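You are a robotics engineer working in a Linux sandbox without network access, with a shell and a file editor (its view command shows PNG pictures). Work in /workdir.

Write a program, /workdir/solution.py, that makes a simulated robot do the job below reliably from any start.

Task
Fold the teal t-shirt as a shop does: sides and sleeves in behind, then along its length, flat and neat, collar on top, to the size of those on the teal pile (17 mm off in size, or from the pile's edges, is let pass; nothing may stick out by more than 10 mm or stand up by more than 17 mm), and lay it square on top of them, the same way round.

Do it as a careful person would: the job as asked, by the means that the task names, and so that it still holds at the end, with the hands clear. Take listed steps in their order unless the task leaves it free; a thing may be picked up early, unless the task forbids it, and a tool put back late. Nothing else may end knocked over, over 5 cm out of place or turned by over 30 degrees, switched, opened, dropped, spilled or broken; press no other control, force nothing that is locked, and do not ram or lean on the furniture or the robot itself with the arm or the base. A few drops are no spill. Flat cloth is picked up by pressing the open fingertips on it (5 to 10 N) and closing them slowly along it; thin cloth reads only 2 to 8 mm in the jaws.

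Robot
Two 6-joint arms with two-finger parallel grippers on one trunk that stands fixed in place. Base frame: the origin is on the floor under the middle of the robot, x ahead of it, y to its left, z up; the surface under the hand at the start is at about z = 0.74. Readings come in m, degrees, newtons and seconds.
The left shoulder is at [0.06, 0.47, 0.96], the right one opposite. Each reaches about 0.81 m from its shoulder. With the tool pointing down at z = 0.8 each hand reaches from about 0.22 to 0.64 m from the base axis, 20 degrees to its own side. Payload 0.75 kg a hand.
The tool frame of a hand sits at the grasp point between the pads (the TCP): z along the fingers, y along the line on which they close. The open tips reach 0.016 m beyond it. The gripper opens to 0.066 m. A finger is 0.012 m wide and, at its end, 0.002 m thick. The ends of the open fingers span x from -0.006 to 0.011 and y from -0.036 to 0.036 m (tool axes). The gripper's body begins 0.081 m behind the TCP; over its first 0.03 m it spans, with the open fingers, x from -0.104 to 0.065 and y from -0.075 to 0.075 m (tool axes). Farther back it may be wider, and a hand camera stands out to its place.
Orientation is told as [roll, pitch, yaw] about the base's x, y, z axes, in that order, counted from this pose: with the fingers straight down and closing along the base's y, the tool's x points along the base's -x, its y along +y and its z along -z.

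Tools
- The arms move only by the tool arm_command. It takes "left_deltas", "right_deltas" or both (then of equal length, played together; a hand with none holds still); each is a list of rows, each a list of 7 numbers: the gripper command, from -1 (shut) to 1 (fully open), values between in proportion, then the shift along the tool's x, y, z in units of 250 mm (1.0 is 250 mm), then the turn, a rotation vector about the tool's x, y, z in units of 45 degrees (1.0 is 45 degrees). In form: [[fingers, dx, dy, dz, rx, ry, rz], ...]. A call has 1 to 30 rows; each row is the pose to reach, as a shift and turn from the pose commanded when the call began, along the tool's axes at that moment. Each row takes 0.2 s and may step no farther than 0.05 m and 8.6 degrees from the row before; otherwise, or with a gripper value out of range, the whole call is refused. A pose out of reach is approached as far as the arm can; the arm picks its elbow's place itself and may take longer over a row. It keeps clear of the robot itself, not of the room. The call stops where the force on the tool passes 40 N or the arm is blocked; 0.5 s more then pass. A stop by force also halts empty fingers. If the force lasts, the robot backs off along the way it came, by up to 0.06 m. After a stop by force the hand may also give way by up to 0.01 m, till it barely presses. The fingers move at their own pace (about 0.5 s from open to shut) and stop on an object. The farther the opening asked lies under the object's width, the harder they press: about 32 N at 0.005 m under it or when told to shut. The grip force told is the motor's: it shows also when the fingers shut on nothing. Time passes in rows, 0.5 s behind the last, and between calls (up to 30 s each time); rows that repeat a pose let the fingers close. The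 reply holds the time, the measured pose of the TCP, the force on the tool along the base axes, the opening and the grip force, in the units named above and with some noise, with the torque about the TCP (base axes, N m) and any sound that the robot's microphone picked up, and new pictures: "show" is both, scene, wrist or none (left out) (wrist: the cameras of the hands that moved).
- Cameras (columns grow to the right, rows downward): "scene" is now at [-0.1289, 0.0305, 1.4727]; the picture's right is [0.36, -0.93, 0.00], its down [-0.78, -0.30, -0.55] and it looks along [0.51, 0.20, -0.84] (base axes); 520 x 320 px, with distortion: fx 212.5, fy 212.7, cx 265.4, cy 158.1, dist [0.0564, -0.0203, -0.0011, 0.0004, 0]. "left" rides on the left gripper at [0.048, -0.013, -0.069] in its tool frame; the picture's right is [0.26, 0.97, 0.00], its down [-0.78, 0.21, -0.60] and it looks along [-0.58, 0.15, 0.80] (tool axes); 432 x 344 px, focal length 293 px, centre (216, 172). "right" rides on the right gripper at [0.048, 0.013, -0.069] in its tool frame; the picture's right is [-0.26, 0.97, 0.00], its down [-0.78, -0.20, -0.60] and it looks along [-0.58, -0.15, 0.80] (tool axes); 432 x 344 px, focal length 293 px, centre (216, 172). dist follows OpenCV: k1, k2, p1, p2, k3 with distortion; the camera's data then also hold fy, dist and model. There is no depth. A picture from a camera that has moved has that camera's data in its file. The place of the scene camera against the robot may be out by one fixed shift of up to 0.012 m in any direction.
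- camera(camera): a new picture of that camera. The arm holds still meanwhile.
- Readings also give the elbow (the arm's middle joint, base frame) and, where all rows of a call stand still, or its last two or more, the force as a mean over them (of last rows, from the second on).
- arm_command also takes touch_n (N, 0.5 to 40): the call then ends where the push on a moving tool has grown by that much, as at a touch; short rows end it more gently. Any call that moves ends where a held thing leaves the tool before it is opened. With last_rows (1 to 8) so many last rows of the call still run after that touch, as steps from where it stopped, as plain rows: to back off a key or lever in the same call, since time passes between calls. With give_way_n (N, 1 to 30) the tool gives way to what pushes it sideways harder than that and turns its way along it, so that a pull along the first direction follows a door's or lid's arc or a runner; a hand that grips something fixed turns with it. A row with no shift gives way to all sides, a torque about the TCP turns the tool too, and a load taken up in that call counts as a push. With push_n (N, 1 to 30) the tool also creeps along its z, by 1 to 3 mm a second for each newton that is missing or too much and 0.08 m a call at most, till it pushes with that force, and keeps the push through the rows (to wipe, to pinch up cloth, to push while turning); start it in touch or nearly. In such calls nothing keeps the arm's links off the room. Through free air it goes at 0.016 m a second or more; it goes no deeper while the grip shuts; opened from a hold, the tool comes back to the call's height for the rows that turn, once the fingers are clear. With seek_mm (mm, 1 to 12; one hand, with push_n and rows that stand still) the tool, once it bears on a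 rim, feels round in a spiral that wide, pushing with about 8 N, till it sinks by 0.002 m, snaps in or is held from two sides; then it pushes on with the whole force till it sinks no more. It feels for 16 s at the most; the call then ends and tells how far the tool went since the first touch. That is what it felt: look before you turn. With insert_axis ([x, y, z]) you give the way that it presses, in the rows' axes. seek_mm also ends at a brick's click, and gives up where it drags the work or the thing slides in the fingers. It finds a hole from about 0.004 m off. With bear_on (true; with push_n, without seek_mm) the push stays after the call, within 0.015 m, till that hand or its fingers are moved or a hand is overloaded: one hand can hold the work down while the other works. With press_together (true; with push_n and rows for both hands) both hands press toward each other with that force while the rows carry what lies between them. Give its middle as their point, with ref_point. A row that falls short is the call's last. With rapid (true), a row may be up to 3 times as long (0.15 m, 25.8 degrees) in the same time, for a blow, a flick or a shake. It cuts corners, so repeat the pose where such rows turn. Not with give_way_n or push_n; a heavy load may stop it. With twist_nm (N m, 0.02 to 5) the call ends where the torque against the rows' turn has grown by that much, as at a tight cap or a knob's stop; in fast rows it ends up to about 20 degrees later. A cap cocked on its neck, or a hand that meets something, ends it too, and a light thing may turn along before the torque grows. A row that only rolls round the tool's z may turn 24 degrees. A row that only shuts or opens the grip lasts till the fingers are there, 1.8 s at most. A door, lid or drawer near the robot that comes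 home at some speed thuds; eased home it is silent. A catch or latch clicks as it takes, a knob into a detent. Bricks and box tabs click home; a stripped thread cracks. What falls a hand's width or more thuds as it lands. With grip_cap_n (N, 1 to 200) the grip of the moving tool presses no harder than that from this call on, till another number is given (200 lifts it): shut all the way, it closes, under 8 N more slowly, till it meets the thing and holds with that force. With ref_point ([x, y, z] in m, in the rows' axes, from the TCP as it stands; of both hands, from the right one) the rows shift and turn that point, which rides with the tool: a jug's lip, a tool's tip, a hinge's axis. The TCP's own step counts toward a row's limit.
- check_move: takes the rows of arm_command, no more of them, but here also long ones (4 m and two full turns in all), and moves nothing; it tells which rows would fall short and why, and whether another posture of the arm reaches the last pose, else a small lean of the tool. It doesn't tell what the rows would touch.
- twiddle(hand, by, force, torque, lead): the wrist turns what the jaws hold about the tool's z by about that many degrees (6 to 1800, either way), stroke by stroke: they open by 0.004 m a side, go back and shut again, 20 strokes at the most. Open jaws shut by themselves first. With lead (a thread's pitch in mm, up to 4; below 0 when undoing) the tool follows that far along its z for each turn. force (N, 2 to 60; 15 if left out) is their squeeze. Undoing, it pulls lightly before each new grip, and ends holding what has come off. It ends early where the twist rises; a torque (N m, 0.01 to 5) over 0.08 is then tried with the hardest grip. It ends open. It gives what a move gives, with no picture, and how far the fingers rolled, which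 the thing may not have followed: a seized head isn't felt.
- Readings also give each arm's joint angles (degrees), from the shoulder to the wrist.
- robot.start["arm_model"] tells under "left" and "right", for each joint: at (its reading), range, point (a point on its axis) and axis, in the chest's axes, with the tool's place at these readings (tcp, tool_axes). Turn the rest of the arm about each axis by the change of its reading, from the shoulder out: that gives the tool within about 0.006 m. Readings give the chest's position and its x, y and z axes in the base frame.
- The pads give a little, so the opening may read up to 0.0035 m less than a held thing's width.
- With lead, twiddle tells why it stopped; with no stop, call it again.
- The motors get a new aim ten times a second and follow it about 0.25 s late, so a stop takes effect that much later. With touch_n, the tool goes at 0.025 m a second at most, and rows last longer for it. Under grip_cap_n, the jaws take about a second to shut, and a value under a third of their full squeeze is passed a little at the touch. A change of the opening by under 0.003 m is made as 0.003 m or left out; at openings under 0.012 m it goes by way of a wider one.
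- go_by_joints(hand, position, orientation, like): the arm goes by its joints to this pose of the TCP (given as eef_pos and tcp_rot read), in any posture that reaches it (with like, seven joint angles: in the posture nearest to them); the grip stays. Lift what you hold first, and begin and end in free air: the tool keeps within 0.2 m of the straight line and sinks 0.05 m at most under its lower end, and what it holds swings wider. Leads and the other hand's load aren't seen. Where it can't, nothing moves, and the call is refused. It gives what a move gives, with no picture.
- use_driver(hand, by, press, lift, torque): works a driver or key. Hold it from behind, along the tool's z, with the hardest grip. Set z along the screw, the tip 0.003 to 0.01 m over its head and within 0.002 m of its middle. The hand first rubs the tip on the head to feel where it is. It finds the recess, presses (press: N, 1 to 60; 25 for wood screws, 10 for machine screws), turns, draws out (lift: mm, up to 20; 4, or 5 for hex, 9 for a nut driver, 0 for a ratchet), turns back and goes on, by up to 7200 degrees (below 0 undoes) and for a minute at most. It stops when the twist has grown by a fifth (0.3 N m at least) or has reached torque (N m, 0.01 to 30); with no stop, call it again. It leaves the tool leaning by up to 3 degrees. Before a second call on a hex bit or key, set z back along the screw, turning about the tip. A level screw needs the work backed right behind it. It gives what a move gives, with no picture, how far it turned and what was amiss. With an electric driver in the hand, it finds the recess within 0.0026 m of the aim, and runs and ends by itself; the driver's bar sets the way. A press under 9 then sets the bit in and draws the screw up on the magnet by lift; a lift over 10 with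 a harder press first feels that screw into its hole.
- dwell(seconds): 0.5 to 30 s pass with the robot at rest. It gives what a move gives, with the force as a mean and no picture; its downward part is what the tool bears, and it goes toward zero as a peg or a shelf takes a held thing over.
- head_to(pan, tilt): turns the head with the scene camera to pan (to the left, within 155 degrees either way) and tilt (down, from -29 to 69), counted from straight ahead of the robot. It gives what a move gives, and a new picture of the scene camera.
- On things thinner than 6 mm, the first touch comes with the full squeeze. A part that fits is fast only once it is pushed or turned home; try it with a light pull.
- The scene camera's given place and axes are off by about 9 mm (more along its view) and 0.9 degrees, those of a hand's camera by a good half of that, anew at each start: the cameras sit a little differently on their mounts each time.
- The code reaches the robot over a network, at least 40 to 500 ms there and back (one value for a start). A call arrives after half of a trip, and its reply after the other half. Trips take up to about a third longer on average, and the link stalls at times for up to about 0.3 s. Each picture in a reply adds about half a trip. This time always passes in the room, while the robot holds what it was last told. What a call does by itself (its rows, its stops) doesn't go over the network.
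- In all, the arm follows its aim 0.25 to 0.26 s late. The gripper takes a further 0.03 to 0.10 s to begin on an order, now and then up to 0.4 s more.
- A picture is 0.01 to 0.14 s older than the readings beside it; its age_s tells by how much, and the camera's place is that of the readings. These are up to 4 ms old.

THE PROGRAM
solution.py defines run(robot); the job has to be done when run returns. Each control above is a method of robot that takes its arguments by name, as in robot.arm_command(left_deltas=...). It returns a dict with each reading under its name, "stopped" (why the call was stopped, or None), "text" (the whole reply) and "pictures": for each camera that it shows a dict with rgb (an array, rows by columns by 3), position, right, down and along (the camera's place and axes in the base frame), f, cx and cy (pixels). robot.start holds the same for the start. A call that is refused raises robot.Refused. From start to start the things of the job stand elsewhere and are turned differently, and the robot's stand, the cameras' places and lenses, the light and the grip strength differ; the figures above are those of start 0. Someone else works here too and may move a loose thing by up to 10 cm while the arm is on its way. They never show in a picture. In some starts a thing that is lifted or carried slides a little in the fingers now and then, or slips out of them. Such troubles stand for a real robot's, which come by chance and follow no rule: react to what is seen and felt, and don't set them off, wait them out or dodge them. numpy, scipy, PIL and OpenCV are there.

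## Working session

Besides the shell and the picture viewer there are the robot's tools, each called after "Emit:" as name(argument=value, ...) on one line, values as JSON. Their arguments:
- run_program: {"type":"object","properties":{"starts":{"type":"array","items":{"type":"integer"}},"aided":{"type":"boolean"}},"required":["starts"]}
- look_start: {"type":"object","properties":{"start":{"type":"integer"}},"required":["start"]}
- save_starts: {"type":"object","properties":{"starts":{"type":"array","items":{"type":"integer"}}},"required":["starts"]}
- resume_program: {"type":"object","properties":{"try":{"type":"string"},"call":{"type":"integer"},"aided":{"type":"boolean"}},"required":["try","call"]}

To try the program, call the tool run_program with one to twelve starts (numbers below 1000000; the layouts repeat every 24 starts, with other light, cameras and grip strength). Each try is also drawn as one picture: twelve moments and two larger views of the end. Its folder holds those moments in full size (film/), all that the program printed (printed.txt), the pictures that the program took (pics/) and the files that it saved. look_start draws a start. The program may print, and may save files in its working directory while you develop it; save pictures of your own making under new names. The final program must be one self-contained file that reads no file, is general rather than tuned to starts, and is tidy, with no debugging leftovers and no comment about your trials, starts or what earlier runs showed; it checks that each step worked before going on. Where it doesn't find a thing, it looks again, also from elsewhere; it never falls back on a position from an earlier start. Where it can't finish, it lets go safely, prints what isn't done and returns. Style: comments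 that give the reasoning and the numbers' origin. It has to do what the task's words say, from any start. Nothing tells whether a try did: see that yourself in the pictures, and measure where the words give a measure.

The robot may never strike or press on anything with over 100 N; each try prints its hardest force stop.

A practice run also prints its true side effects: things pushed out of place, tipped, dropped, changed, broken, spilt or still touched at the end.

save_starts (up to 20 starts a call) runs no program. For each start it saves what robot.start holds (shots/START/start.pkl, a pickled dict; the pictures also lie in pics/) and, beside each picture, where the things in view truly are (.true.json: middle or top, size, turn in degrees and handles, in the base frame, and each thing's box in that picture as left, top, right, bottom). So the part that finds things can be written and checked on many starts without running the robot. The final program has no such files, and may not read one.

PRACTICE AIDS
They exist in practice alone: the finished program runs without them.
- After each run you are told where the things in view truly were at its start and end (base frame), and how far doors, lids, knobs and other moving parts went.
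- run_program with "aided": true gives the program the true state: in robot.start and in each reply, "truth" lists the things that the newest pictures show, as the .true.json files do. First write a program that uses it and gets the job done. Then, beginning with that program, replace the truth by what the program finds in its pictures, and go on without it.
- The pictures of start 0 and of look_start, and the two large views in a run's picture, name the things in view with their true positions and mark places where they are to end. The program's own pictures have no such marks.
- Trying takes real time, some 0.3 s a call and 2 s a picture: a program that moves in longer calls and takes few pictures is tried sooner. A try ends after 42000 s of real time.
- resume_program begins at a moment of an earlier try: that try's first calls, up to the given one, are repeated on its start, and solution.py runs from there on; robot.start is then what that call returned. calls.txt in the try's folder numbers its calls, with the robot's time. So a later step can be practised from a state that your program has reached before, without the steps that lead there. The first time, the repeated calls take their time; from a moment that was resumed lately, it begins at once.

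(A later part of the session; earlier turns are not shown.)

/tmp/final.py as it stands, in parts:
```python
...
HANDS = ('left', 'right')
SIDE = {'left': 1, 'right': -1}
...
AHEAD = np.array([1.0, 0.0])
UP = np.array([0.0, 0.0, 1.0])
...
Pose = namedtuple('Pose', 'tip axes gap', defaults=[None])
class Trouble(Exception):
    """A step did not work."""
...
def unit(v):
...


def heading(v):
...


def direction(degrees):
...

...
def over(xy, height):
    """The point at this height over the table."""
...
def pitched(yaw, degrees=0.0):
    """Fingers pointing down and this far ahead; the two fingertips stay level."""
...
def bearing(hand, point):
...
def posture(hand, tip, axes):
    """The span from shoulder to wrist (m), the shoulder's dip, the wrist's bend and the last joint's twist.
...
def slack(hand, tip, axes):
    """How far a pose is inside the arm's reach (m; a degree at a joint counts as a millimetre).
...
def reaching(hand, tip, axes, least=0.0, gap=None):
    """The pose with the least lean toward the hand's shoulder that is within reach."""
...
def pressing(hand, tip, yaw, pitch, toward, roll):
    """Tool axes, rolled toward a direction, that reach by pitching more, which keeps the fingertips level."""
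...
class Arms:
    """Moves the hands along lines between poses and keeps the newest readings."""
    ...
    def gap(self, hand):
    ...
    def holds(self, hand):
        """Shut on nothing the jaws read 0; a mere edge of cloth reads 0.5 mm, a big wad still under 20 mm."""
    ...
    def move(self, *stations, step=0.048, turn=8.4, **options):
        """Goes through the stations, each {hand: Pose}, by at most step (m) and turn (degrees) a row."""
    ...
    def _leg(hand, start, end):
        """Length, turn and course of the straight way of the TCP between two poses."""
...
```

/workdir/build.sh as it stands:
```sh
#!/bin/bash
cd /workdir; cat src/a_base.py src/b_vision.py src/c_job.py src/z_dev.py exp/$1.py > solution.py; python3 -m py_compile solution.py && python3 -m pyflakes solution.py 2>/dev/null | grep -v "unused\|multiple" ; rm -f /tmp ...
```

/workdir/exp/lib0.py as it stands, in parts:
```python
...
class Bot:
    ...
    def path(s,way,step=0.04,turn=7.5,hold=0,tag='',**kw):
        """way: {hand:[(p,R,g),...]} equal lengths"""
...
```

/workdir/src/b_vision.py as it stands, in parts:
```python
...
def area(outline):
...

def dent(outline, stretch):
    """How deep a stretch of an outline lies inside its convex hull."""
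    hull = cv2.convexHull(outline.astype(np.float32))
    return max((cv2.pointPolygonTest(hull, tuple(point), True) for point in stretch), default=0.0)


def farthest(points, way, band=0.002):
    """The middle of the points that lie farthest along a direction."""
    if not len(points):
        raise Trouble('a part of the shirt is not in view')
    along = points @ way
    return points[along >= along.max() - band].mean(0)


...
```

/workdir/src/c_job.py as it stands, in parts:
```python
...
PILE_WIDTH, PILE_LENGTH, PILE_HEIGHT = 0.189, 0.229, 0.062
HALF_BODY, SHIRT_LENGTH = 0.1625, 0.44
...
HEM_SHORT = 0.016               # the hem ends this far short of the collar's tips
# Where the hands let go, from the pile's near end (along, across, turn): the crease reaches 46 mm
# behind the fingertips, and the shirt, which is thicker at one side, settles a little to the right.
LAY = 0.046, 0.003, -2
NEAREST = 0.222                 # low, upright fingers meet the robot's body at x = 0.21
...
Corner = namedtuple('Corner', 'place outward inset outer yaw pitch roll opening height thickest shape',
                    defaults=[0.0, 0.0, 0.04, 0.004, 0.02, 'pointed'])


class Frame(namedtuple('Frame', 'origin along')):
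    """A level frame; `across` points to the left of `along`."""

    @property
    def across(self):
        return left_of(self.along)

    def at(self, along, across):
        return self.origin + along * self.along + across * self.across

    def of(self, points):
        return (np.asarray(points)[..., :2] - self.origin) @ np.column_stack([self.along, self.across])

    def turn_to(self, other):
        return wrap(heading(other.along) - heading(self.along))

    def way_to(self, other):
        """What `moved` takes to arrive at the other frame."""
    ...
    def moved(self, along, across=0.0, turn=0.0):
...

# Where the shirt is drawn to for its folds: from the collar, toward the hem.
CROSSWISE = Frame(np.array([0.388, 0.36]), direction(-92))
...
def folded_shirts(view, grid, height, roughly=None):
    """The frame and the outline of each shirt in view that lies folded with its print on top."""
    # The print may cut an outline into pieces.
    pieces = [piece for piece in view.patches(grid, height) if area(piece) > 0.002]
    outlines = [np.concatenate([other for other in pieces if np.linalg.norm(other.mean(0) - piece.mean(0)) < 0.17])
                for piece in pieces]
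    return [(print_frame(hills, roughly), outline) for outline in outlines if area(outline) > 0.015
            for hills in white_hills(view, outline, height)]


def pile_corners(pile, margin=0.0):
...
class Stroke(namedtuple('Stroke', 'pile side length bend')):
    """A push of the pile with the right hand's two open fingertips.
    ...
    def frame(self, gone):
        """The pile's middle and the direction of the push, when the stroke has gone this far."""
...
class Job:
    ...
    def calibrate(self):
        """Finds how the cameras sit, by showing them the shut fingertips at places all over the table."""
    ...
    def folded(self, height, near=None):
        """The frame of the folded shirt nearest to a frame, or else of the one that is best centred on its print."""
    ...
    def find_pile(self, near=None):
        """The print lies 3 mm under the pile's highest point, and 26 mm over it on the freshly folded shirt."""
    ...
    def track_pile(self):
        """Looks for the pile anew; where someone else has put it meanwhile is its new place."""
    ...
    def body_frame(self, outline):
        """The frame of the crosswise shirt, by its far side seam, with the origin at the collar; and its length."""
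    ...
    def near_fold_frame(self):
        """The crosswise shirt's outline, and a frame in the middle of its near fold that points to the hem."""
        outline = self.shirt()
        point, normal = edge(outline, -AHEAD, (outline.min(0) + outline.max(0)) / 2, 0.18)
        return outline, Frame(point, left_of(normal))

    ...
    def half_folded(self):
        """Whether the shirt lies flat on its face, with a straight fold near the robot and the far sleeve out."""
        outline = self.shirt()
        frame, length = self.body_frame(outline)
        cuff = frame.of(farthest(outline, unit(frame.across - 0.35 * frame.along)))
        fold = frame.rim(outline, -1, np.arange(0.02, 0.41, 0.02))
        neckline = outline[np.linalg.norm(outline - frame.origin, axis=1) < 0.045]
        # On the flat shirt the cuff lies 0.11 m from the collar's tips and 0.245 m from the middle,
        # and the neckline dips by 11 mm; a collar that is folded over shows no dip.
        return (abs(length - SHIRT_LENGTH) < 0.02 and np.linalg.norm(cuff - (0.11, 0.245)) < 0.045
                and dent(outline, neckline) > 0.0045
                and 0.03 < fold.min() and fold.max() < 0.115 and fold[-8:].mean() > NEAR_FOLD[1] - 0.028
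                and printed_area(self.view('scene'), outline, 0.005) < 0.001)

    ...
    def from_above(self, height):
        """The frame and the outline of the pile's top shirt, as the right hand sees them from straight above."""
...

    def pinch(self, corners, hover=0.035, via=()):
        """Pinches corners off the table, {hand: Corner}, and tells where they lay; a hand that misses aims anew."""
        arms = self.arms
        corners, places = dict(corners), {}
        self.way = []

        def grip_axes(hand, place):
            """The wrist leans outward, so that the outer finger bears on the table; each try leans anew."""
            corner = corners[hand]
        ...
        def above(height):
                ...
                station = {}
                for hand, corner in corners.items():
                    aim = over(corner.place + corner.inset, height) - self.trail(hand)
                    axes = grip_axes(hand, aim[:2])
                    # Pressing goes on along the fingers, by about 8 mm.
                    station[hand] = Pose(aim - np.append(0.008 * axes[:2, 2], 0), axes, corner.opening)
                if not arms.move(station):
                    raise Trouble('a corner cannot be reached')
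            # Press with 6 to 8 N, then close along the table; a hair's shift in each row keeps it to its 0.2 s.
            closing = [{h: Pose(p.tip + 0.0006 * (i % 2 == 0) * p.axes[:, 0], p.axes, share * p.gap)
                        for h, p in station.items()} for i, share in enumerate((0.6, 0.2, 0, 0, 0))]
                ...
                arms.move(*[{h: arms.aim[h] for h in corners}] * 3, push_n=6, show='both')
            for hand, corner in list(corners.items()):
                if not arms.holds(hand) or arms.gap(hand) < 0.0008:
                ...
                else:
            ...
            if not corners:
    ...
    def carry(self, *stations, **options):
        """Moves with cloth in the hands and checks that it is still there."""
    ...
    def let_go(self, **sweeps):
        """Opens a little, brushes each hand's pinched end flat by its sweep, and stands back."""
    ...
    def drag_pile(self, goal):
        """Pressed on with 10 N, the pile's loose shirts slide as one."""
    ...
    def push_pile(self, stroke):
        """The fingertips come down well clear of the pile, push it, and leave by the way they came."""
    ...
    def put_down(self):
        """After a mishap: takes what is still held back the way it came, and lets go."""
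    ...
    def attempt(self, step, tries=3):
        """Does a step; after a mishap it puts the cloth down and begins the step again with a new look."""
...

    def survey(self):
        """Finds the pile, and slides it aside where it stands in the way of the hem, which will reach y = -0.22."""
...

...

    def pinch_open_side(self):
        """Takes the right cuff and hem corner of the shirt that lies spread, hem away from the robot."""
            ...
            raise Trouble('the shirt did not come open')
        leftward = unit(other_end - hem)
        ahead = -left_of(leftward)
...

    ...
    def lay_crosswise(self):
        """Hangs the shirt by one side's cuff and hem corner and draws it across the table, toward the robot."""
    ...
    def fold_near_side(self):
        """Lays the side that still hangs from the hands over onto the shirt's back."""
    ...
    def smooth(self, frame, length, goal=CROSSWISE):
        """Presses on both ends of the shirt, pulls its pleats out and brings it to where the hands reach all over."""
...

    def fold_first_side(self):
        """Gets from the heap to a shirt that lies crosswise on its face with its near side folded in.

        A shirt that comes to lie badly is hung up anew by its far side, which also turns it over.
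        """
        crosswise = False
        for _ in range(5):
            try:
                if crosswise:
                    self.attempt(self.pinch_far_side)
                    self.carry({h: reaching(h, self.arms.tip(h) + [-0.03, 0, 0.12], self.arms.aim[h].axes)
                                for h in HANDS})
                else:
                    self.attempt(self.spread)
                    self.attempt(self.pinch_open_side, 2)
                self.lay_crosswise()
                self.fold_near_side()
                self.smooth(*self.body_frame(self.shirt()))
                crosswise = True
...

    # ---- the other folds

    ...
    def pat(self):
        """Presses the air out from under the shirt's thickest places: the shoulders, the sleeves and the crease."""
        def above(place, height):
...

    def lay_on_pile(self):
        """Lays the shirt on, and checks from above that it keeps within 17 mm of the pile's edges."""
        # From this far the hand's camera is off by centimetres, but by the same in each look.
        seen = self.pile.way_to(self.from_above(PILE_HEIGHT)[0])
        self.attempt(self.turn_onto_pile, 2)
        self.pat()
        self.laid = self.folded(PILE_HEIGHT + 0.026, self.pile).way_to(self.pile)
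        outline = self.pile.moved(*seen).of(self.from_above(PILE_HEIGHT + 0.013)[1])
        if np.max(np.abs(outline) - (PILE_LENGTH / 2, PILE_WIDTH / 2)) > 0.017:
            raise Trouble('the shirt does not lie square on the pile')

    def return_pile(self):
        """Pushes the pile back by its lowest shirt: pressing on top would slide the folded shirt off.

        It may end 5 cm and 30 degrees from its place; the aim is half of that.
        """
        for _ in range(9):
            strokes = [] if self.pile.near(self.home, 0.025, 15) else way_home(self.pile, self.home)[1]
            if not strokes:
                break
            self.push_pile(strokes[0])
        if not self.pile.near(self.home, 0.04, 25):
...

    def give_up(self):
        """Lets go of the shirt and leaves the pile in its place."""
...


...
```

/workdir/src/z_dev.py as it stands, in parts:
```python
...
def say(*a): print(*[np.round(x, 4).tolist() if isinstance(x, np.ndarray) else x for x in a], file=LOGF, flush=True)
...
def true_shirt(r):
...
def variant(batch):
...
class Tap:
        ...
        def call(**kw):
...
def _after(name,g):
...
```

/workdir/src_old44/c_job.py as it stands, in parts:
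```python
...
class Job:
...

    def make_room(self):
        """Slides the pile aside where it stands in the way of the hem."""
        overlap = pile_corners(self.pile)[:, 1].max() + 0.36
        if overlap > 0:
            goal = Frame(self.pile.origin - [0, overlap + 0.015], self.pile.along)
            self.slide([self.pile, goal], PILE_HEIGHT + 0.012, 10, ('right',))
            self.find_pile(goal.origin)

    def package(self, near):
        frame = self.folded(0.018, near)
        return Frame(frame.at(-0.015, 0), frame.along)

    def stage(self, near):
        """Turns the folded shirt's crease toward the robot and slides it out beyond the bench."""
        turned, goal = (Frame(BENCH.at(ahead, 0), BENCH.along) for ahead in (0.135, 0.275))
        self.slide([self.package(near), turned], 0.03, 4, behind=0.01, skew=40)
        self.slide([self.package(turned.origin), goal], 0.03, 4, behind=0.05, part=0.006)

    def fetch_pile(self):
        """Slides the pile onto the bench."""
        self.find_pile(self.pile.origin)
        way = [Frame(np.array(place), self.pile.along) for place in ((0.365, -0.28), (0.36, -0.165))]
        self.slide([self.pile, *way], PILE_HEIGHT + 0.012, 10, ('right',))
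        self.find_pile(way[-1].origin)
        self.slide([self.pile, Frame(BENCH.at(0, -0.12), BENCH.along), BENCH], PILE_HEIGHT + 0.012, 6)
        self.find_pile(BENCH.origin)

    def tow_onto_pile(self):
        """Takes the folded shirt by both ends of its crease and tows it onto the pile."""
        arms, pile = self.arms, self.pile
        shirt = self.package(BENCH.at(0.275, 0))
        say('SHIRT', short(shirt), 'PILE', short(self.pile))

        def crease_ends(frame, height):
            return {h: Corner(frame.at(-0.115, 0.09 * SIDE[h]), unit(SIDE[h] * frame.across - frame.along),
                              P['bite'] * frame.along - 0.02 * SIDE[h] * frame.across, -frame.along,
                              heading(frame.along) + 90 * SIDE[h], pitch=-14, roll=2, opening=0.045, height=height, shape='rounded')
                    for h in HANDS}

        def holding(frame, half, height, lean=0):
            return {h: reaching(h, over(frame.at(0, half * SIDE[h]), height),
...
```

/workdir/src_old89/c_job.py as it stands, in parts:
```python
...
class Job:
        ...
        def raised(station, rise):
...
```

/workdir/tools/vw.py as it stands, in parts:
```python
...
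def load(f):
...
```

View /tmp/a.png

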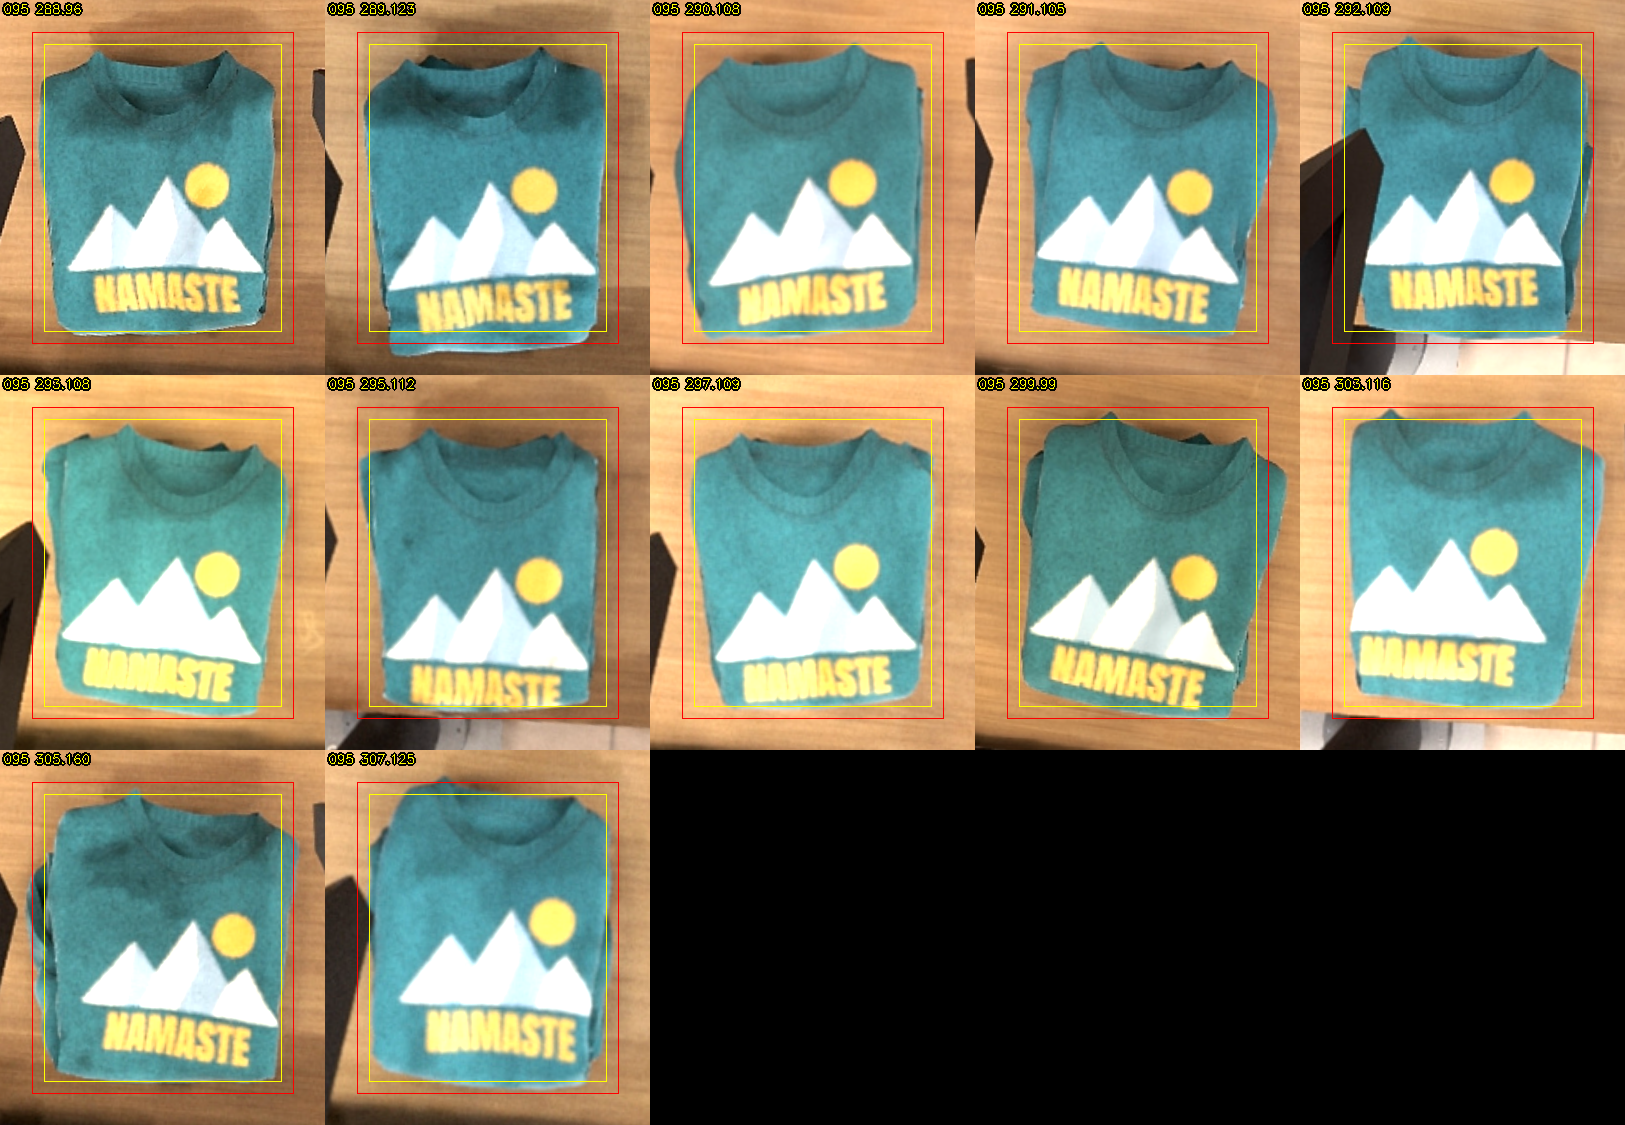

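```bash
cd /workdir && python3 - <<'E'
import re
s=open('src/c_job.py').read()
def rep(a,b,n=1):
    global s
    assert s.count(a)==n,(a,s.count(a))
    s=s.replace(a,b)
def between(a,b,new):
    global s
    i=s.index(a); j=s.index(b,i) if b else len(s)
    s=s[:i]+new+s[j:]
rep("""the crease reaches 46 mm""","""the crease reaches 49 mm""")
rep("LAY = 0.046, 0.003, -2","LAY = 0.049, 0.003, -2")
rep('''                    defaults=[0.0, 0.0, 0.04, 0.004, 0.02, 'pointed'])

''','''                    defaults=[0.0, 0.0, 0.04, 0.004, 0.02, 'pointed'])


def outermost(outline, shape='rolled', **ways):
    """For each hand, the bit of a heap that lies farthest out in its direction, as a corner to pinch.

    The bite is shallow, since other layers of a heap begin some 40 mm inside its outermost one.
    """
    corners = {}
    for hand, way in ways.items():
        place = farthest(outline, direction(way))
        inward = unit(outline.mean(0) - place)
        # Each hand's body stands out 80 mm ahead of its pitched fingers.
        if any(np.linalg.norm(place - other.place) < 0.16 for other in corners.values()):
            raise Trouble('the hands have no room side by side')
        corners[hand] = Corner(place, direction(way), 0.014 * inward, -inward, bearing(hand, place),
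                               pitch=14, opening=0.046, shape=shape)
    return corners

''')
rep('''# Where the shirt is drawn to for its folds''','''# Where the hands let go of the shirt that they have spread: aslant, so that the right cuff ends within
# reach of the left hand and the hem within that of the right one.
SPREAD = Frame(np.array([0.359, 0.079]), direction(-15))
# Where the shirt is drawn to for its folds''')
rep("if area(piece) > 0.002]","if area(piece) > 0.0005]")
between("            # Press with 6 to 8 N, then close","            for hand, corner in list(corners.items()):","            self.close_on(station, min(6 + tried, 8))\n")
rep('''    def pinch(self, corners, hover=0.035, via=()):''','''    def close_on(self, station, push):
        """Presses the open fingertips down and closes them; a hair's shift in each row keeps it to its 0.2 s."""
        closing = [{h: Pose(p.tip + 0.0006 * (i % 2 == 0) * p.axes[:, 0], p.axes, share * p.gap)
                    for h, p in station.items()} for i, share in enumerate((0.6, 0.2, 0, 0, 0))]
        if not self.arms.move(*[station] * 5, *closing, push_n=push, show='both'):
            # Cloth that buckles between the fingers may be taken for a slip, which ends the call.
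            self.arms.move(*[{h: self.arms.aim[h] for h in station}] * 3, push_n=6, show='both')

    def pinch(self, corners, hover=0.035, via=()):''')
between("    def survey(self):","    def pinch_open_side(self):",'''    def make_room(self):
        """Slides the pile aside where it stands in the way of the hem, which will reach y = -0.22."""
        overlap = pile_corners(self.pile)[:, 1].max() + 0.22
        if overlap > 0:
            self.drag_pile(Frame(self.pile.origin - [0, overlap + 0.015], self.pile.along))

    def survey(self):
        self.calibrate()
        self.find_pile()
        self.home = self.pile
        self.make_room()

    def spread(self, widest=0.216):
        """Lifts what the hands have pinched, shakes it out and draws it onto the table.

        The hands part until the cloth holds them back, and it is told whether they got as far as widest
        to each side. Held by its cuffs, the shirt is taut at 0.216 m.
        """
        def apart(half, height, pitch=50, yaw=50, frame=Frame(np.array([0.458, 0.0]), AHEAD)):
            return {h: reaching(h, over(frame.at(0, SIDE[h] * half), height),
                                pitched(heading(frame.along) - SIDE[h] * yaw, pitch)) for h in HANDS}
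        off = {h: Pose(self.arms.tip(h) + 0.09 * UP, self.arms.aim[h].axes) for h in HANDS}
        self.carry(raised(off, 0), apart(widest - 0.08, 0.42))
        for half in np.linspace(widest - 0.06, widest, 4):
            self.carry(apart(half, 0.42), show='scene')
            # Held back by 10 mm, a soft arm pulls with 4 N.
            held_back = half - (self.arms.tip('left')[1] - self.arms.tip('right')[1]) / 2
            if held_back > 0.01:
                half -= held_back - 0.003
                break
        shakes = [apart(half - 0.01, 0.5), apart(half - 0.03, 0.36)] * 2
        self.carry(*shakes, apart(half - 0.01, 0.42), apart(half, 0.42), step=0.149, turn=25, rapid=True)
        self.carry(apart(half - 0.002, 0.33, 58, 35, SPREAD.moved(0.311)),
                   apart(half + 0.002, 0.055, 20, 50, SPREAD.moved(0.075)), apart(half + 0.003, 0.017, 15, 50, SPREAD))
        self.let_go()
        return held_back <= 0.01

    def open_hem(self):
        """The right and the left end of the spread shirt's hem; it covers 0.11 m2, and 0.08 if it lies double."""
        outline = self.shirt()
        right, left = farthest(outline, direction(-52)), farthest(outline, direction(28))
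        if abs(np.linalg.norm(left - right) - 2 * HALF_BODY) > 0.035 or area(outline) < 0.095:
            raise Trouble('the shirt did not come open')
        return right, left

    def pinch_sleeves(self):
        """Takes the heap by its outermost bits to the left and to the right, which are the sleeves."""
        heap = self.shirt(0.01)
        # The left one lies close beside the body, so that hand closes squarely across its tip.
        way = heading(max((ray for ray in heap - heap.mean(0) if abs(heading(ray) - 140) < 30), key=np.linalg.norm))
        corners = outermost(heap, 'pointed', left=way, right=-100)
        self.pinch({**corners, 'left': corners['left']._replace(yaw=way - 180)}, hover=0.06)

    def open_heap(self):
        self.attempt(self.pinch_sleeves)
        if not self.spread():
            raise Trouble('the hands held more than the sleeves')
        self.open_hem()

''')
between('''        outline = self.shirt()
        hem, other_end = farthest''',"        leftward = unit(other_end",'''        outline, (hem, other_end) = self.shirt(), self.open_hem()
''')
between("    def fold_first_side(self):","    # ---- the other folds",'''    def fold_first_side(self):
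        """Lays the spread shirt crosswise on its face, with its near side folded in.

        A shirt that comes to lie badly is hung up anew by its far side, which also turns it over.
        """
        self.attempt(self.pinch_open_side, 2)
        for again in range(4):
            if again:
                self.attempt(self.pinch_far_side)
                self.carry({h: reaching(h, self.arms.tip(h) + [-0.03, 0, 0.12], self.arms.aim[h].axes) for h in HANDS})
            self.lay_crosswise()
            self.fold_near_side()
            self.smooth(*self.body_frame(self.shirt()))
            if self.half_folded():
                return
        raise Trouble('the shirt does not come to lie flat')

''')
between("    def lay_on_pile(self):","    def return_pile(self):",'''    def lay_on_pile(self):
        """Lays the shirt on, and checks it from above."""
        # From this far the hand's camera is off by centimetres, but by the same in both looks.
        pile, bare = self.from_above(PILE_HEIGHT)
        self.attempt(self.turn_onto_pile, 2)
        self.laid = 0, 0, 0
        self.pat()
        self.laid = self.folded(PILE_HEIGHT + 0.026, self.pile).way_to(self.pile)
        shirt, outline = self.from_above(PILE_HEIGHT + 0.013)
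        # Shirt and pile are of one colour: what shows beyond the bare pile is the shirt.
        beyond = np.vstack([shirt.origin, outline[depths(bare, outline) < 0]])
        places, size = pile.of(beyond), np.array([PILE_LENGTH, PILE_WIDTH])
        # The task lets 17 mm pass, and the camera measures to about 3 mm.
        if np.max(np.abs(places) - size / 2) > 0.014:
            raise Trouble('the shirt does not lie square on the pile')
        if np.max(np.ptp(places, axis=0) - size) > 0.014:
            raise Trouble('the folded shirt is larger than those of the pile')
        if np.abs(shirt.of(beyond)[:, 1]).max() > PILE_WIDTH / 2 + 0.014:
            raise Trouble('a side of the shirt sticks out')

''')
between("    def give_up(self):",None,'''    # ---- after a step that did not work

    def draw_out(self):
        """Lets the shirt hang from the left hand, shakes it and draws it onto the table, lowest bit first."""
        def at(x, y, height, lean):
            return {'left': reaching('left', over((x, y), height), pitched(-45), lean)}
        self.carry(raised({'left': self.arms.aim['left']}, 0.3), at(0.46, 0.08, 0.56, 55))
        self.carry(*[at(0.46, 0.08, 0.45, 55), at(0.46, 0.08, 0.58, 55)] * 2, step=0.149, turn=25, rapid=True)
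        self.carry(at(0.53, -0.03, 0.52, 65), at(0.53, -0.03, 0.5, 65), at(0.41, 0.14, 0.26, 25),
                   at(0.28, 0.3, 0.025, 10))
        self.let_go()

    def take_off(self):
        """Lifts the shirt off the pile by its chest, and pushes the pile out of the way."""
        tip = over(self.pile.at(0.02, 0.04), PILE_HEIGHT + 0.03)
        station = {'left': Pose(tip, pressing('left', tip, bearing('left', tip), 14, AHEAD, 0), 0.04)}
        if not self.arms.move(raised(station, 0.08), station):
            raise Trouble('the pile cannot be reached')
        self.close_on(station, 6)
        self.carry(raised(station, 0.03))
        self.laid = None
        self.draw_out()
        self.find_pile(self.pile)
        self.push_pile(Stroke(self.pile, -90, 0.16, 0))

    def untangle(self):
        """Finds the cuffs of a shirt that lies anyhow, and spreads it by them.

        Hung by any place, its lowest bit is a cuff or a corner of the hem. Hung by that, the lowest is
        the one across from it. Spread by these two, the shirt lies as a triangle with the other cuff at
        its apex, and is blunter at the sleeve's end than at the hem's.
        """
        def take(**ways):
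            self.pinch(outermost(self.shirt(0.008), **ways), hover=0.06)
        for way in 130, -50:
            take(left=way)
            self.draw_out()
        take(left=130, right=-50)
        self.spread(0.25)
        along, across = SPREAD.of(self.shirt()).T
        left_end, right_end = (np.ptp(along[out > out.max() - 0.06]) for out in (across, -across))
        ahead = heading(SPREAD.along)
        if left_end > right_end:
            take(left=ahead + 90, right=ahead + 10)
        else:
            take(left=ahead - 10, right=ahead - 90)
        if not self.spread():
            # A hand had a shoulder; now the cuffs lie outermost.
            take(left=ahead + 90, right=ahead - 90)
            self.spread()
        self.open_hem()

    def start_over(self):
        """Gets the shirt back to lying spread, wherever and however it is now."""
        self.put_down()
        if self.laid is not None:
            self.take_off()
        self.make_room()
        self.attempt(self.untangle, 4)

    def give_up(self):
        """Lets go of the shirt and leaves the pile in its place."""
        self.put_down()
        if self.home is not None:
            self.track_pile()
            self.return_pile()


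def run(robot):
    job = Job(robot)
    folding = [('folding the first side in', job.fold_first_side),
               ('folding the second side in', lambda: job.attempt(job.fold_far_side, 2)),
               ('folding the shirt along its length', lambda: job.attempt(job.fold_length, 2)),
               ('turning the folded shirt', job.stage),
               ('fetching the pile', job.fetch_pile),
               ('laying the shirt square on the pile', job.lay_on_pile),
               ('putting the pile back', job.return_pile)]
    steps = [('finding the pile', job.survey), ('spreading the shirt', job.open_heap), *folding]
    # An outline that has no shape to speak of ends in an error of numpy's or OpenCV's.
    mishaps = Trouble, robot.Refused, ValueError, cv2.error
    for rounds_left in reversed(range(4)):
        try:
            while steps:
                steps[0][1]()
                del steps[0]
            print('Done: the shirt lies folded on the pile.')
            return
        except mishaps as trouble:
            if not rounds_left or job.home is None or len(steps) == 1:
                print(f'Stopped, since {trouble}. Not done: {", ".join(name for name, _ in steps[:-1] or steps)}.')
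                break
            print(f'Starting over, since {trouble}.')
            steps = [('spreading the shirt anew', job.start_over), *folding]
    try:
        job.give_up()
    except mishaps as trouble:
        print(f'The pile may not be in its place, since {trouble}.')
''')
rep("and dent(outline, neckline) > 0.0045","and depths(outline, neckline).max(initial=0.0) > 0.0045")
open('src/c_job.py','w').write(s)
s=open('src/b_vision.py').read()
between("def dent(","def farthest(",'''def depths(outline, points):
    """How deep each point lies inside the convex hull of an outline; below 0 outside it."""
    hull = cv2.convexHull(outline.astype(np.float32))
    return np.array([cv2.pointPolygonTest(hull, tuple(point), True) for point in points])


''')
open('src/b_vision.py','w').write(s)
E
python3 - <<'E'
import sys; sys.path.insert(0,'/workdir/tools')
from core import *
def at(x, y, height, lean): return reaching('left', over((x, y), height), pitched(-45), lean,0)
W=[at(0.46,0.08,0.56,55),at(0.46,0.08,0.45,55),at(0.46,0.08,0.58,55),at(0.53,-0.03,0.52,65),at(0.53,-0.03,0.5,65),at(0.41,0.14,0.26,25),at(0.28,0.3,0.025,10)]
for a,b in zip(W,W[1:]):
    f=Arms._leg('left',a,b)[2]
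    print(b.tip,round(math.degrees(math.acos(-b.axes[2,2]))),np.round([slack('left',f(s).tip,f(s).axes) for s in np.linspace(0,1,6)],3),np.round(posture('left',b.tip,b.axes),2))
for p,h in (((0.395,-0.15),0.09),((0.53,-0.03),0),((0.28,0.3),0),((0.3,0.0),0)):
    tip=over(p,h); a=Pose(tip,pressing('left',tip,bearing('left',tip),14,AHEAD,0),0); b=raised({'left':a},0.3)['left']
    print(p,round(math.degrees(math.acos(-a.axes[2,2]))),round(math.degrees(math.acos(-b.axes[2,2]))))
    for u,v in ((a,b),(b,W[0])):
        f=Arms._leg('left',u,v)[2]; print('   ',np.round([slack('left',f(s).tip,f(s).axes) for s in np.linspace(0,1,6)],3),np.round(posture('left',v.tip,v.axes),2))
E
python3 - <<'E'
import pickle
d=pickle.load(open('/workdir/shots/0/start.pkl','rb')); print([j['range'] for j in d['arm_model']['left']['joints']] if 'joints' in d['arm_model']['left'] else d['arm_model']['left'])
E
```

```text
[0.46 0.08 1.19] 55 [0.007 0.022 0.037 0.052 0.061 0.062] [ 0.52  5.42 46.74  0.73]
[0.46 0.08 1.32] 61 [0.062 0.061 0.052 0.037 0.022 0.006] [ 0.59 15.92 68.99  0.73]
[ 0.53 -0.03  1.26] 75 [0.006 0.009 0.011 0.011 0.008 0.004] [ 0.6  31.58 41.07 -1.77]
[ 0.53 -0.03  1.24] 71 [0.004 0.004 0.004 0.004 0.004 0.004] [ 0.6  32.39 44.51 -1.77]
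[0.41 0.14 1.  ] 25 [0.004 0.036 0.052 0.056 0.059 0.06 ] [ 0.46  6.77 54.44  1.68]
[0.28  0.3   0.765] 10 [0.06  0.064 0.065 0.065 0.063 0.058] [ 0.24  9.2  16.4   7.31]
(0.395, -0.15) 34 58
    [0.008 0.015 0.021 0.023 0.017 0.006] [ 0.59 38.91 49.21 -0.  ]
    [0.006 0.016 0.022 0.022 0.017 0.007] [ 0.59 16.65 71.68  0.73]
(0.53, -0.03) 36 42
    [0.006 0.013 0.019 0.023 0.025 0.007] [ 0.59 42.93 59.88 -0.  ]
    [0.007 0.018 0.023 0.023 0.017 0.007] [ 0.59 16.65 71.68  0.73]
(0.28, 0.3) 14 14
    [0.052 0.067 0.079 0.073 0.06  0.048] [  0.37 -25.33  74.65  -0.  ]
    [0.048 0.05  0.052 0.054 0.05  0.007] [ 0.59 16.65 71.68  0.73]
(0.3, 0.0) 14 14
    [0.025 0.032 0.037 0.041 0.043 0.039] [ 0.56 24.37 83.88 -0.  ]
    [0.039 0.043 0.04  0.032 0.021 0.007] [ 0.59 16.65 71.68  0.73]
{'at': [39.73, 4.21, 0.0, 87.62, -0.01, 89.41, 39.59], 'range': [[-175.0, 175.0], [-104.0, 70.0], [0.0, 0.0], [2.0, 178.0], [-175.0, 175.0], [-105.0, 126.0], [-175.0, 175.0]], 'point': [[0.06, 0.47, -0.048], [0.06, 0.47, 0.0], [0.06, 0.47, 0.0], [0.1226, 0.418, 0.2948], [0.2763, 0.2902, 0.2884], [0.3532, 0.2263, 0.2852], [0.3515, 0.2278, 0.1805]], 'axis': [[0.0, 0.0, -1.0], [0.6391, 0.7691, 0.0], [0.0, 0.0, 0.0], [0.6391, 0.7691, 0.0], [-0.7687, 0.6388, 0.0319], [0.6391, 0.7691, 0.0002], [0.0165, -0.0139, 0.9998]], 'slides': [False, False, False, False, False, False, False], 'tcp': [0.35, 0.2291, 0.0855], 'tool_axes': [[-0.9999, 0.0016, 0.0157], [0.0018, 0.9999, 0.0139], [-0.0157, 0.0139, -0.9998]]}
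```

```bash
cd /workdir && cat > exp/u1.py <<'E'
def held(j):
    T=true_shirt(j.arms.reading)
    if T:
        C=np.array(T['own_corners']+[T['neck']])
        say('HELD',*[(h[0],round(1000*j.arms.gap(h),1),np.round(1000*np.linalg.norm(C-j.arms.tip(h),axis=1)).astype(int).tolist()) for h in HANDS if j.arms.holds(h)],'span',round(1000*np.linalg.norm(j.arms.tip('left')-j.arms.tip('right'))))
_after('carry',held)
def job(robot):
    v=variant('u1'); say('variant',v%3)
    j=Job(robot); j.survey(); j.attempt(j.pinch_sleeves)
    ap=lambda half:{h: reaching(h, over((0.458,SIDE[h]*half),0.42),pitched(-SIDE[h]*50,50)) for h in HANDS}
    j.carry({h: Pose(j.arms.tip(h) + 0.09*UP, j.arms.aim[h].axes) for h in HANDS},ap(0.18),ap(0.216),show='scene')
    h=HANDS[v%2]
    j.arms.move({h:j.arms.aim[h]._replace(gap=0.04)},{h:j.arms.aim[h]._replace(gap=0.04)})
    j.put_down()
    j.attempt(j.untangle,1)
    print('OPEN')
E
rm -f /tmp/variant_u1_*; ./build.sh u1 && python3 -c "import solution"
```

```text
(no output)
```

Emit:
run_program(starts=[323,327,336,338,340,343,344,345,347,350,351,355], aided=true)

```text
start 323: the program ran to its end; ended at 175 s after 66 calls; force stops 0; side effects: none; picture: runs/097_start323/film.png
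truly, at the start (base frame, m): teal t-shirt middle [0.446, 0.076, 0.768], its own corners (two of the hem, then the upper outer ends) [[0.381, 0.069, 0.742], [0.44, -0.001, 0.742], [0.478, -0.015, 0.741], [0.375, 0.136, 0.741]], the middle of its top edge [0.546, 0.094, 0.742], 20% lying open; folded teal t-shirt middle [0.354, -0.384, 0.792], turned -82.0 degrees; folded teal t-shirt middle [0.36, -0.385, 0.771], turned -81.0 degrees; folded teal t-shirt middle [0.365, -0.379, 0.75], turned -84.0 degrees
truly, at the end (base frame, m): teal t-shirt middle [0.455, 0.035, 0.748], its own corners (two of the hem, then the upper outer ends) [[0.448, 0.263, 0.745], [0.608, 0.186, 0.742], [0.539, -0.113, 0.741], [0.447, -0.055, 0.776]], the middle of its top edge [0.341, -0.109, 0.742], 65% lying open; folded teal t-shirt middle [0.354, -0.384, 0.792], turned -82.0 degrees; folded teal t-shirt middle [0.36, -0.385, 0.771], turned -81.0 degrees; folded teal t-shirt middle [0.365, -0.379, 0.75], turned -84.0 degrees
OPEN

start 327: the program ran to its end; ended at 204 s after 63 calls; force stops 0; side effects: none; picture: runs/097_start327/film.png
truly, at the start (base frame, m): teal t-shirt middle [0.474, -0.141, 0.768], its own corners (two of the hem, then the upper outer ends) [[0.409, -0.13, 0.742], [0.448, -0.214, 0.742], [0.481, -0.237, 0.741], [0.42, -0.064, 0.741]], the middle of its top edge [0.575, -0.15, 0.742], 21% lying open
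truly, at the end (base frame, m): teal t-shirt middle [0.431, 0.017, 0.756], its own corners (two of the hem, then the upper outer ends) [[0.423, 0.094, 0.742], [0.454, 0.104, 0.742], [0.474, -0.007, 0.741], [0.461, -0.091, 0.785]], the middle of its top edge [0.511, -0.012, 0.742], 38% lying open
TROUBLE the shirt did not come open

start 336: the program ran to its end; ended at 188 s after 69 calls; force stops 0; side effects: none; picture: runs/097_start336/film.png
truly, at the start (base frame, m): teal t-shirt middle [0.423, 0.073, 0.768], its own corners (two of the hem, then the upper outer ends) [[0.37, 0.112, 0.742], [0.367, 0.02, 0.742], [0.386, -0.016, 0.741], [0.41, 0.166, 0.741]], the middle of its top edge [0.51, 0.02, 0.742], 21% lying open; folded teal t-shirt middle [0.45, -0.392, 0.792], turned -94.0 degrees; folded teal t-shirt middle [0.453, -0.401, 0.771], turned -93.0 degrees; folded teal t-shirt middle [0.458, -0.397, 0.75], turned -95.0 degrees
truly, at the end (base frame, m): teal t-shirt middle [0.431, 0.063, 0.748], its own corners (two of the hem, then the upper outer ends) [[0.519, 0.016, 0.753], [0.333, -0.151, 0.743], [0.565, -0.11, 0.747], [0.412, 0.289, 0.777]], the middle of its top edge [0.546, 0.151, 0.742], 55% lying open; folded teal t-shirt middle [0.45, -0.392, 0.792], turned -94.0 degrees; folded teal t-shirt middle [0.453, -0.401, 0.771], turned -93.0 degrees; folded teal t-shirt middle [0.458, -0.397, 0.75], turned -95.0 degrees
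TROUBLE the shirt did not come open

start 338: the program ran to its end; ended at 111 s after 35 calls; force stops 0; side effects: none; picture: runs/097_start338/film.png
truly, at the start (base frame, m): teal t-shirt middle [0.386, -0.03, 0.768], its own corners (two of the hem, then the upper outer ends) [[0.321, -0.022, 0.742], [0.363, -0.104, 0.742], [0.397, -0.125, 0.741], [0.329, 0.045, 0.741]], the middle of its top edge [0.487, -0.034, 0.742], 20% lying open; folded teal t-shirt middle [0.357, -0.592, 0.792], turned -117.0 degrees; folded teal t-shirt middle [0.356, -0.596, 0.771], turned -116.0 degrees; folded teal t-shirt middle [0.363, -0.593, 0.75], turned -119.0 degrees
truly, at the end (base frame, m): teal t-shirt middle [0.418, 0.139, 0.753], its own corners (two of the hem, then the upper outer ends) [[0.234, 0.3, 0.748], [0.273, 0.168, 0.742], [0.5, 0.031, 0.741], [0.435, 0.082, 0.777]], the middle of its top edge [0.517, 0.005, 0.756], 41% lying open; folded teal t-shirt middle [0.357, -0.592, 0.792], turned -117.0 degrees; folded teal t-shirt middle [0.356, -0.596, 0.771], turned -116.0 degrees; folded teal t-shirt middle [0.363, -0.593, 0.75], turned -119.0 degrees
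TROUBLE a corner cannot be reached

start 340: the program ran to its end; ended at 42 s after 14 calls; force stops 0; side effects: none; picture: runs/097_start340/film.png
truly, at the start (base frame, m): teal t-shirt middle [0.535, -0.14, 0.768], its own corners (two of the hem, then the upper outer ends) [[0.474, -0.116, 0.742], [0.494, -0.206, 0.742], [0.521, -0.236, 0.741], [0.499, -0.054, 0.741]], the middle of its top edge [0.632, -0.17, 0.742], 20% lying open; folded teal t-shirt middle [0.541, -0.53, 0.792], turned -78.0 degrees; folded teal t-shirt middle [0.547, -0.531, 0.771], turned -77.0 degrees; folded teal t-shirt middle [0.551, -0.524, 0.75], turned -79.0 degrees
truly, at the end (base frame, m): teal t-shirt middle [0.535, -0.14, 0.768], its own corners (two of the hem, then the upper outer ends) [[0.474, -0.116, 0.742], [0.494, -0.206, 0.742], [0.521, -0.236, 0.741], [0.499, -0.054, 0.741]], the middle of its top edge [0.632, -0.17, 0.742], 20% lying open; folded teal t-shirt middle [0.541, -0.53, 0.792], turned -78.0 degrees; folded teal t-shirt middle [0.547, -0.531, 0.771], turned -77.0 degrees
TROUBLE a corner is not where it was seen

start 343: the program ran to its end; ended at 118 s after 36 calls; force stops 0; side effects: none; picture: runs/097_start343/film.png
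truly, at the start (base frame, m): teal t-shirt middle [0.464, -0.069, 0.768], its own corners (two of the hem, then the upper outer ends) [[0.412, -0.03, 0.742], [0.407, -0.121, 0.742], [0.425, -0.158, 0.741], [0.454, 0.023, 0.741]], the middle of its top edge [0.549, -0.125, 0.742], 20% lying open; folded teal t-shirt middle [0.427, -0.647, 0.792], turned -112.0 degrees; folded teal t-shirt middle [0.426, -0.655, 0.771], turned -110.0 degrees; folded teal t-shirt middle [0.433, -0.649, 0.75], turned -113.0 degrees
truly, at the end (base frame, m): teal t-shirt middle [0.401, 0.123, 0.753], its own corners (two of the hem, then the upper outer ends) [[0.255, 0.346, 0.774], [0.465, 0.141, 0.769], [0.545, -0.034, 0.746], [0.38, 0.105, 0.741]], the middle of its top edge [0.512, 0.033, 0.742], 33% lying open; folded teal t-shirt middle [0.427, -0.647, 0.792], turned -112.0 degrees; folded teal t-shirt middle [0.426, -0.655, 0.771], turned -110.0 degrees; folded teal t-shirt middle [0.433, -0.649, 0.75], turned -113.0 degrees
TROUBLE a corner cannot be reached

start 344: the program ran to its end; ended at 118 s after 41 calls; force stops 0; side effects: none; picture: runs/097_start344/film.png
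truly, at the start (base frame, m): teal t-shirt middle [0.381, -0.036, 0.768], its own corners (two of the hem, then the upper outer ends) [[0.33, 0.005, 0.742], [0.321, -0.086, 0.742], [0.338, -0.123, 0.741], [0.373, 0.057, 0.741]], the middle of its top edge [0.464, -0.095, 0.742], 20% lying open; folded teal t-shirt middle [0.325, -0.515, 0.792], turned -70.0 degrees
truly, at the end (base frame, m): teal t-shirt middle [0.349, 0.206, 0.756], its own corners (two of the hem, then the upper outer ends) [[0.429, -0.004, 0.742], [0.463, 0.064, 0.758], [0.379, 0.233, 0.776], [0.362, 0.115, 0.772]], the middle of its top edge [0.275, 0.315, 0.768], 30% lying open; folded teal t-shirt middle [0.325, -0.515, 0.792], turned -70.0 degrees; folded teal t-shirt middle [0.331, -0.522, 0.771], turned -69.0 degrees; folded teal t-shirt middle [0.335, -0.512, 0.75], turned -72.0 degrees
TROUBLE a corner cannot be reached

start 345: the program ran to its end; ended at 186 s after 72 calls; force stops 0; side effects: none; picture: runs/097_start345/film.png
truly, at the start (base frame, m): teal t-shirt middle [0.358, -0.017, 0.768], its own corners (two of the hem, then the upper outer ends) [[0.307, 0.025, 0.742], [0.298, -0.067, 0.742], [0.315, -0.104, 0.741], [0.351, 0.076, 0.741]], the middle of its top edge [0.441, -0.076, 0.742], 21% lying open
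truly, at the end (base frame, m): teal t-shirt middle [0.448, 0.091, 0.749], its own corners (two of the hem, then the upper outer ends) [[0.321, -0.142, 0.752], [0.528, -0.063, 0.745], [0.565, 0.232, 0.741], [0.591, 0.065, 0.741]], the middle of its top edge [0.453, 0.28, 0.754], 52% lying open; folded teal t-shirt middle [0.545, -0.595, 0.792], turned -119.0 degrees
TROUBLE the shirt did not come open

start 347: the program ran to its end; ended at 197 s after 69 calls; force stops 0; side effects: none; picture: runs/097_start347/film.png
truly, at the start (base frame, m): teal t-shirt middle [0.446, 0.076, 0.768], its own corners (two of the hem, then the upper outer ends) [[0.381, 0.069, 0.742], [0.44, -0.001, 0.742], [0.478, -0.015, 0.741], [0.375, 0.136, 0.741]], the middle of its top edge [0.546, 0.095, 0.742], 20% lying open; folded teal t-shirt middle [0.354, -0.384, 0.792], turned -82.0 degrees; folded teal t-shirt middle [0.36, -0.385, 0.771], turned -81.0 degrees; folded teal t-shirt middle [0.365, -0.379, 0.75], turned -83.0 degrees
truly, at the end (base frame, m): teal t-shirt middle [0.434, 0.096, 0.746], its own corners (two of the hem, then the upper outer ends) [[0.481, 0.339, 0.743], [0.573, 0.045, 0.748], [0.288, -0.129, 0.765], [0.603, 0.209, 0.754]], the middle of its top edge [0.501, -0.021, 0.742], 56% lying open; folded teal t-shirt middle [0.354, -0.384, 0.792], turned -82.0 degrees; folded teal t-shirt middle [0.36, -0.385, 0.771], turned -81.0 degrees; folded teal t-shirt middle [0.365, -0.379, 0.75], turned -83.0 degrees
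TROUBLE the shirt did not come open

start 350: the program ran to its end; ended at 134 s after 54 calls; force stops 0; side effects: none; picture: runs/097_start350/film.png
truly, at the start (base frame, m): teal t-shirt middle [0.485, 0.049, 0.768], its own corners (two of the hem, then the upper outer ends) [[0.42, 0.058, 0.742], [0.46, -0.024, 0.742], [0.493, -0.047, 0.741], [0.43, 0.125, 0.741]], the middle of its top edge [0.586, 0.041, 0.742], 20% lying open; folded teal t-shirt middle [0.475, -0.495, 0.792], turned -120.0 degrees; folded teal t-shirt middle [0.473, -0.499, 0.771], turned -119.0 degrees; folded teal t-shirt middle [0.48, -0.497, 0.75], turned -121.0 degrees
truly, at the end (base frame, m): teal t-shirt middle [0.367, 0.111, 0.752], its own corners (two of the hem, then the upper outer ends) [[0.481, 0.11, 0.752], [0.453, -0.08, 0.755], [0.51, 0.012, 0.749], [0.287, 0.307, 0.767]], the middle of its top edge [0.431, 0.191, 0.742], 45% lying open; folded teal t-shirt middle [0.475, -0.495, 0.792], turned -120.0 degrees; folded teal t-shirt middle [0.473, -0.499, 0.771], turned -119.0 degrees; folded teal t-shirt middle [0.48, -0.497, 0.75], turned -121.0 degrees
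TROUBLE a move was cut short

start 351: the program ran to its end; ended at 114 s after 37 calls; force stops 0; side effects: none; picture: runs/097_start351/film.png
truly, at the start (base frame, m): teal t-shirt middle [0.474, -0.141, 0.768], its own corners (two of the hem, then the upper outer ends) [[0.409, -0.131, 0.742], [0.448, -0.214, 0.742], [0.481, -0.237, 0.741], [0.42, -0.064, 0.741]], the middle of its top edge [0.575, -0.15, 0.742], 21% lying open
truly, at the end (base frame, m): teal t-shirt middle [0.376, 0.158, 0.755], its own corners (two of the hem, then the upper outer ends) [[0.367, 0.021, 0.742], [0.496, 0.019, 0.742], [0.523, 0.07, 0.741], [0.237, 0.341, 0.757]], the middle of its top edge [0.384, 0.258, 0.742], 38% lying open
TROUBLE a corner cannot be reached

start 355: the program ran to its end; ended at 197 s after 66 calls; force stops 0; side effects: none; picture: runs/097_start355/film.png
truly, at the start (base frame, m): teal t-shirt middle [0.407, 0.089, 0.768], its own corners (two of the hem, then the upper outer ends) [[0.342, 0.094, 0.742], [0.388, 0.014, 0.742], [0.423, -0.006, 0.741], [0.348, 0.161, 0.741]], the middle of its top edge [0.509, 0.089, 0.742], 20% lying open; folded teal t-shirt middle [0.428, -0.391, 0.792], turned -73.0 degrees; folded teal t-shirt middle [0.434, -0.396, 0.771], turned -72.0 degrees; folded teal t-shirt middle [0.438, -0.386, 0.75], turned -74.0 degrees
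truly, at the end (base frame, m): teal t-shirt middle [0.445, 0.036, 0.747], its own corners (two of the hem, then the upper outer ends) [[0.585, -0.189, 0.742], [0.674, 0.112, 0.741], [0.398, 0.306, 0.746], [0.295, -0.148, 0.771]], the middle of its top edge [0.389, 0.072, 0.742], 78% lying open; folded teal t-shirt middle [0.428, -0.391, 0.792], turned -73.0 degrees; folded teal t-shirt middle [0.434, -0.396, 0.771], turned -72.0 degrees; folded teal t-shirt middle [0.438, -0.386, 0.75], turned -74.0 degrees
OPEN
```

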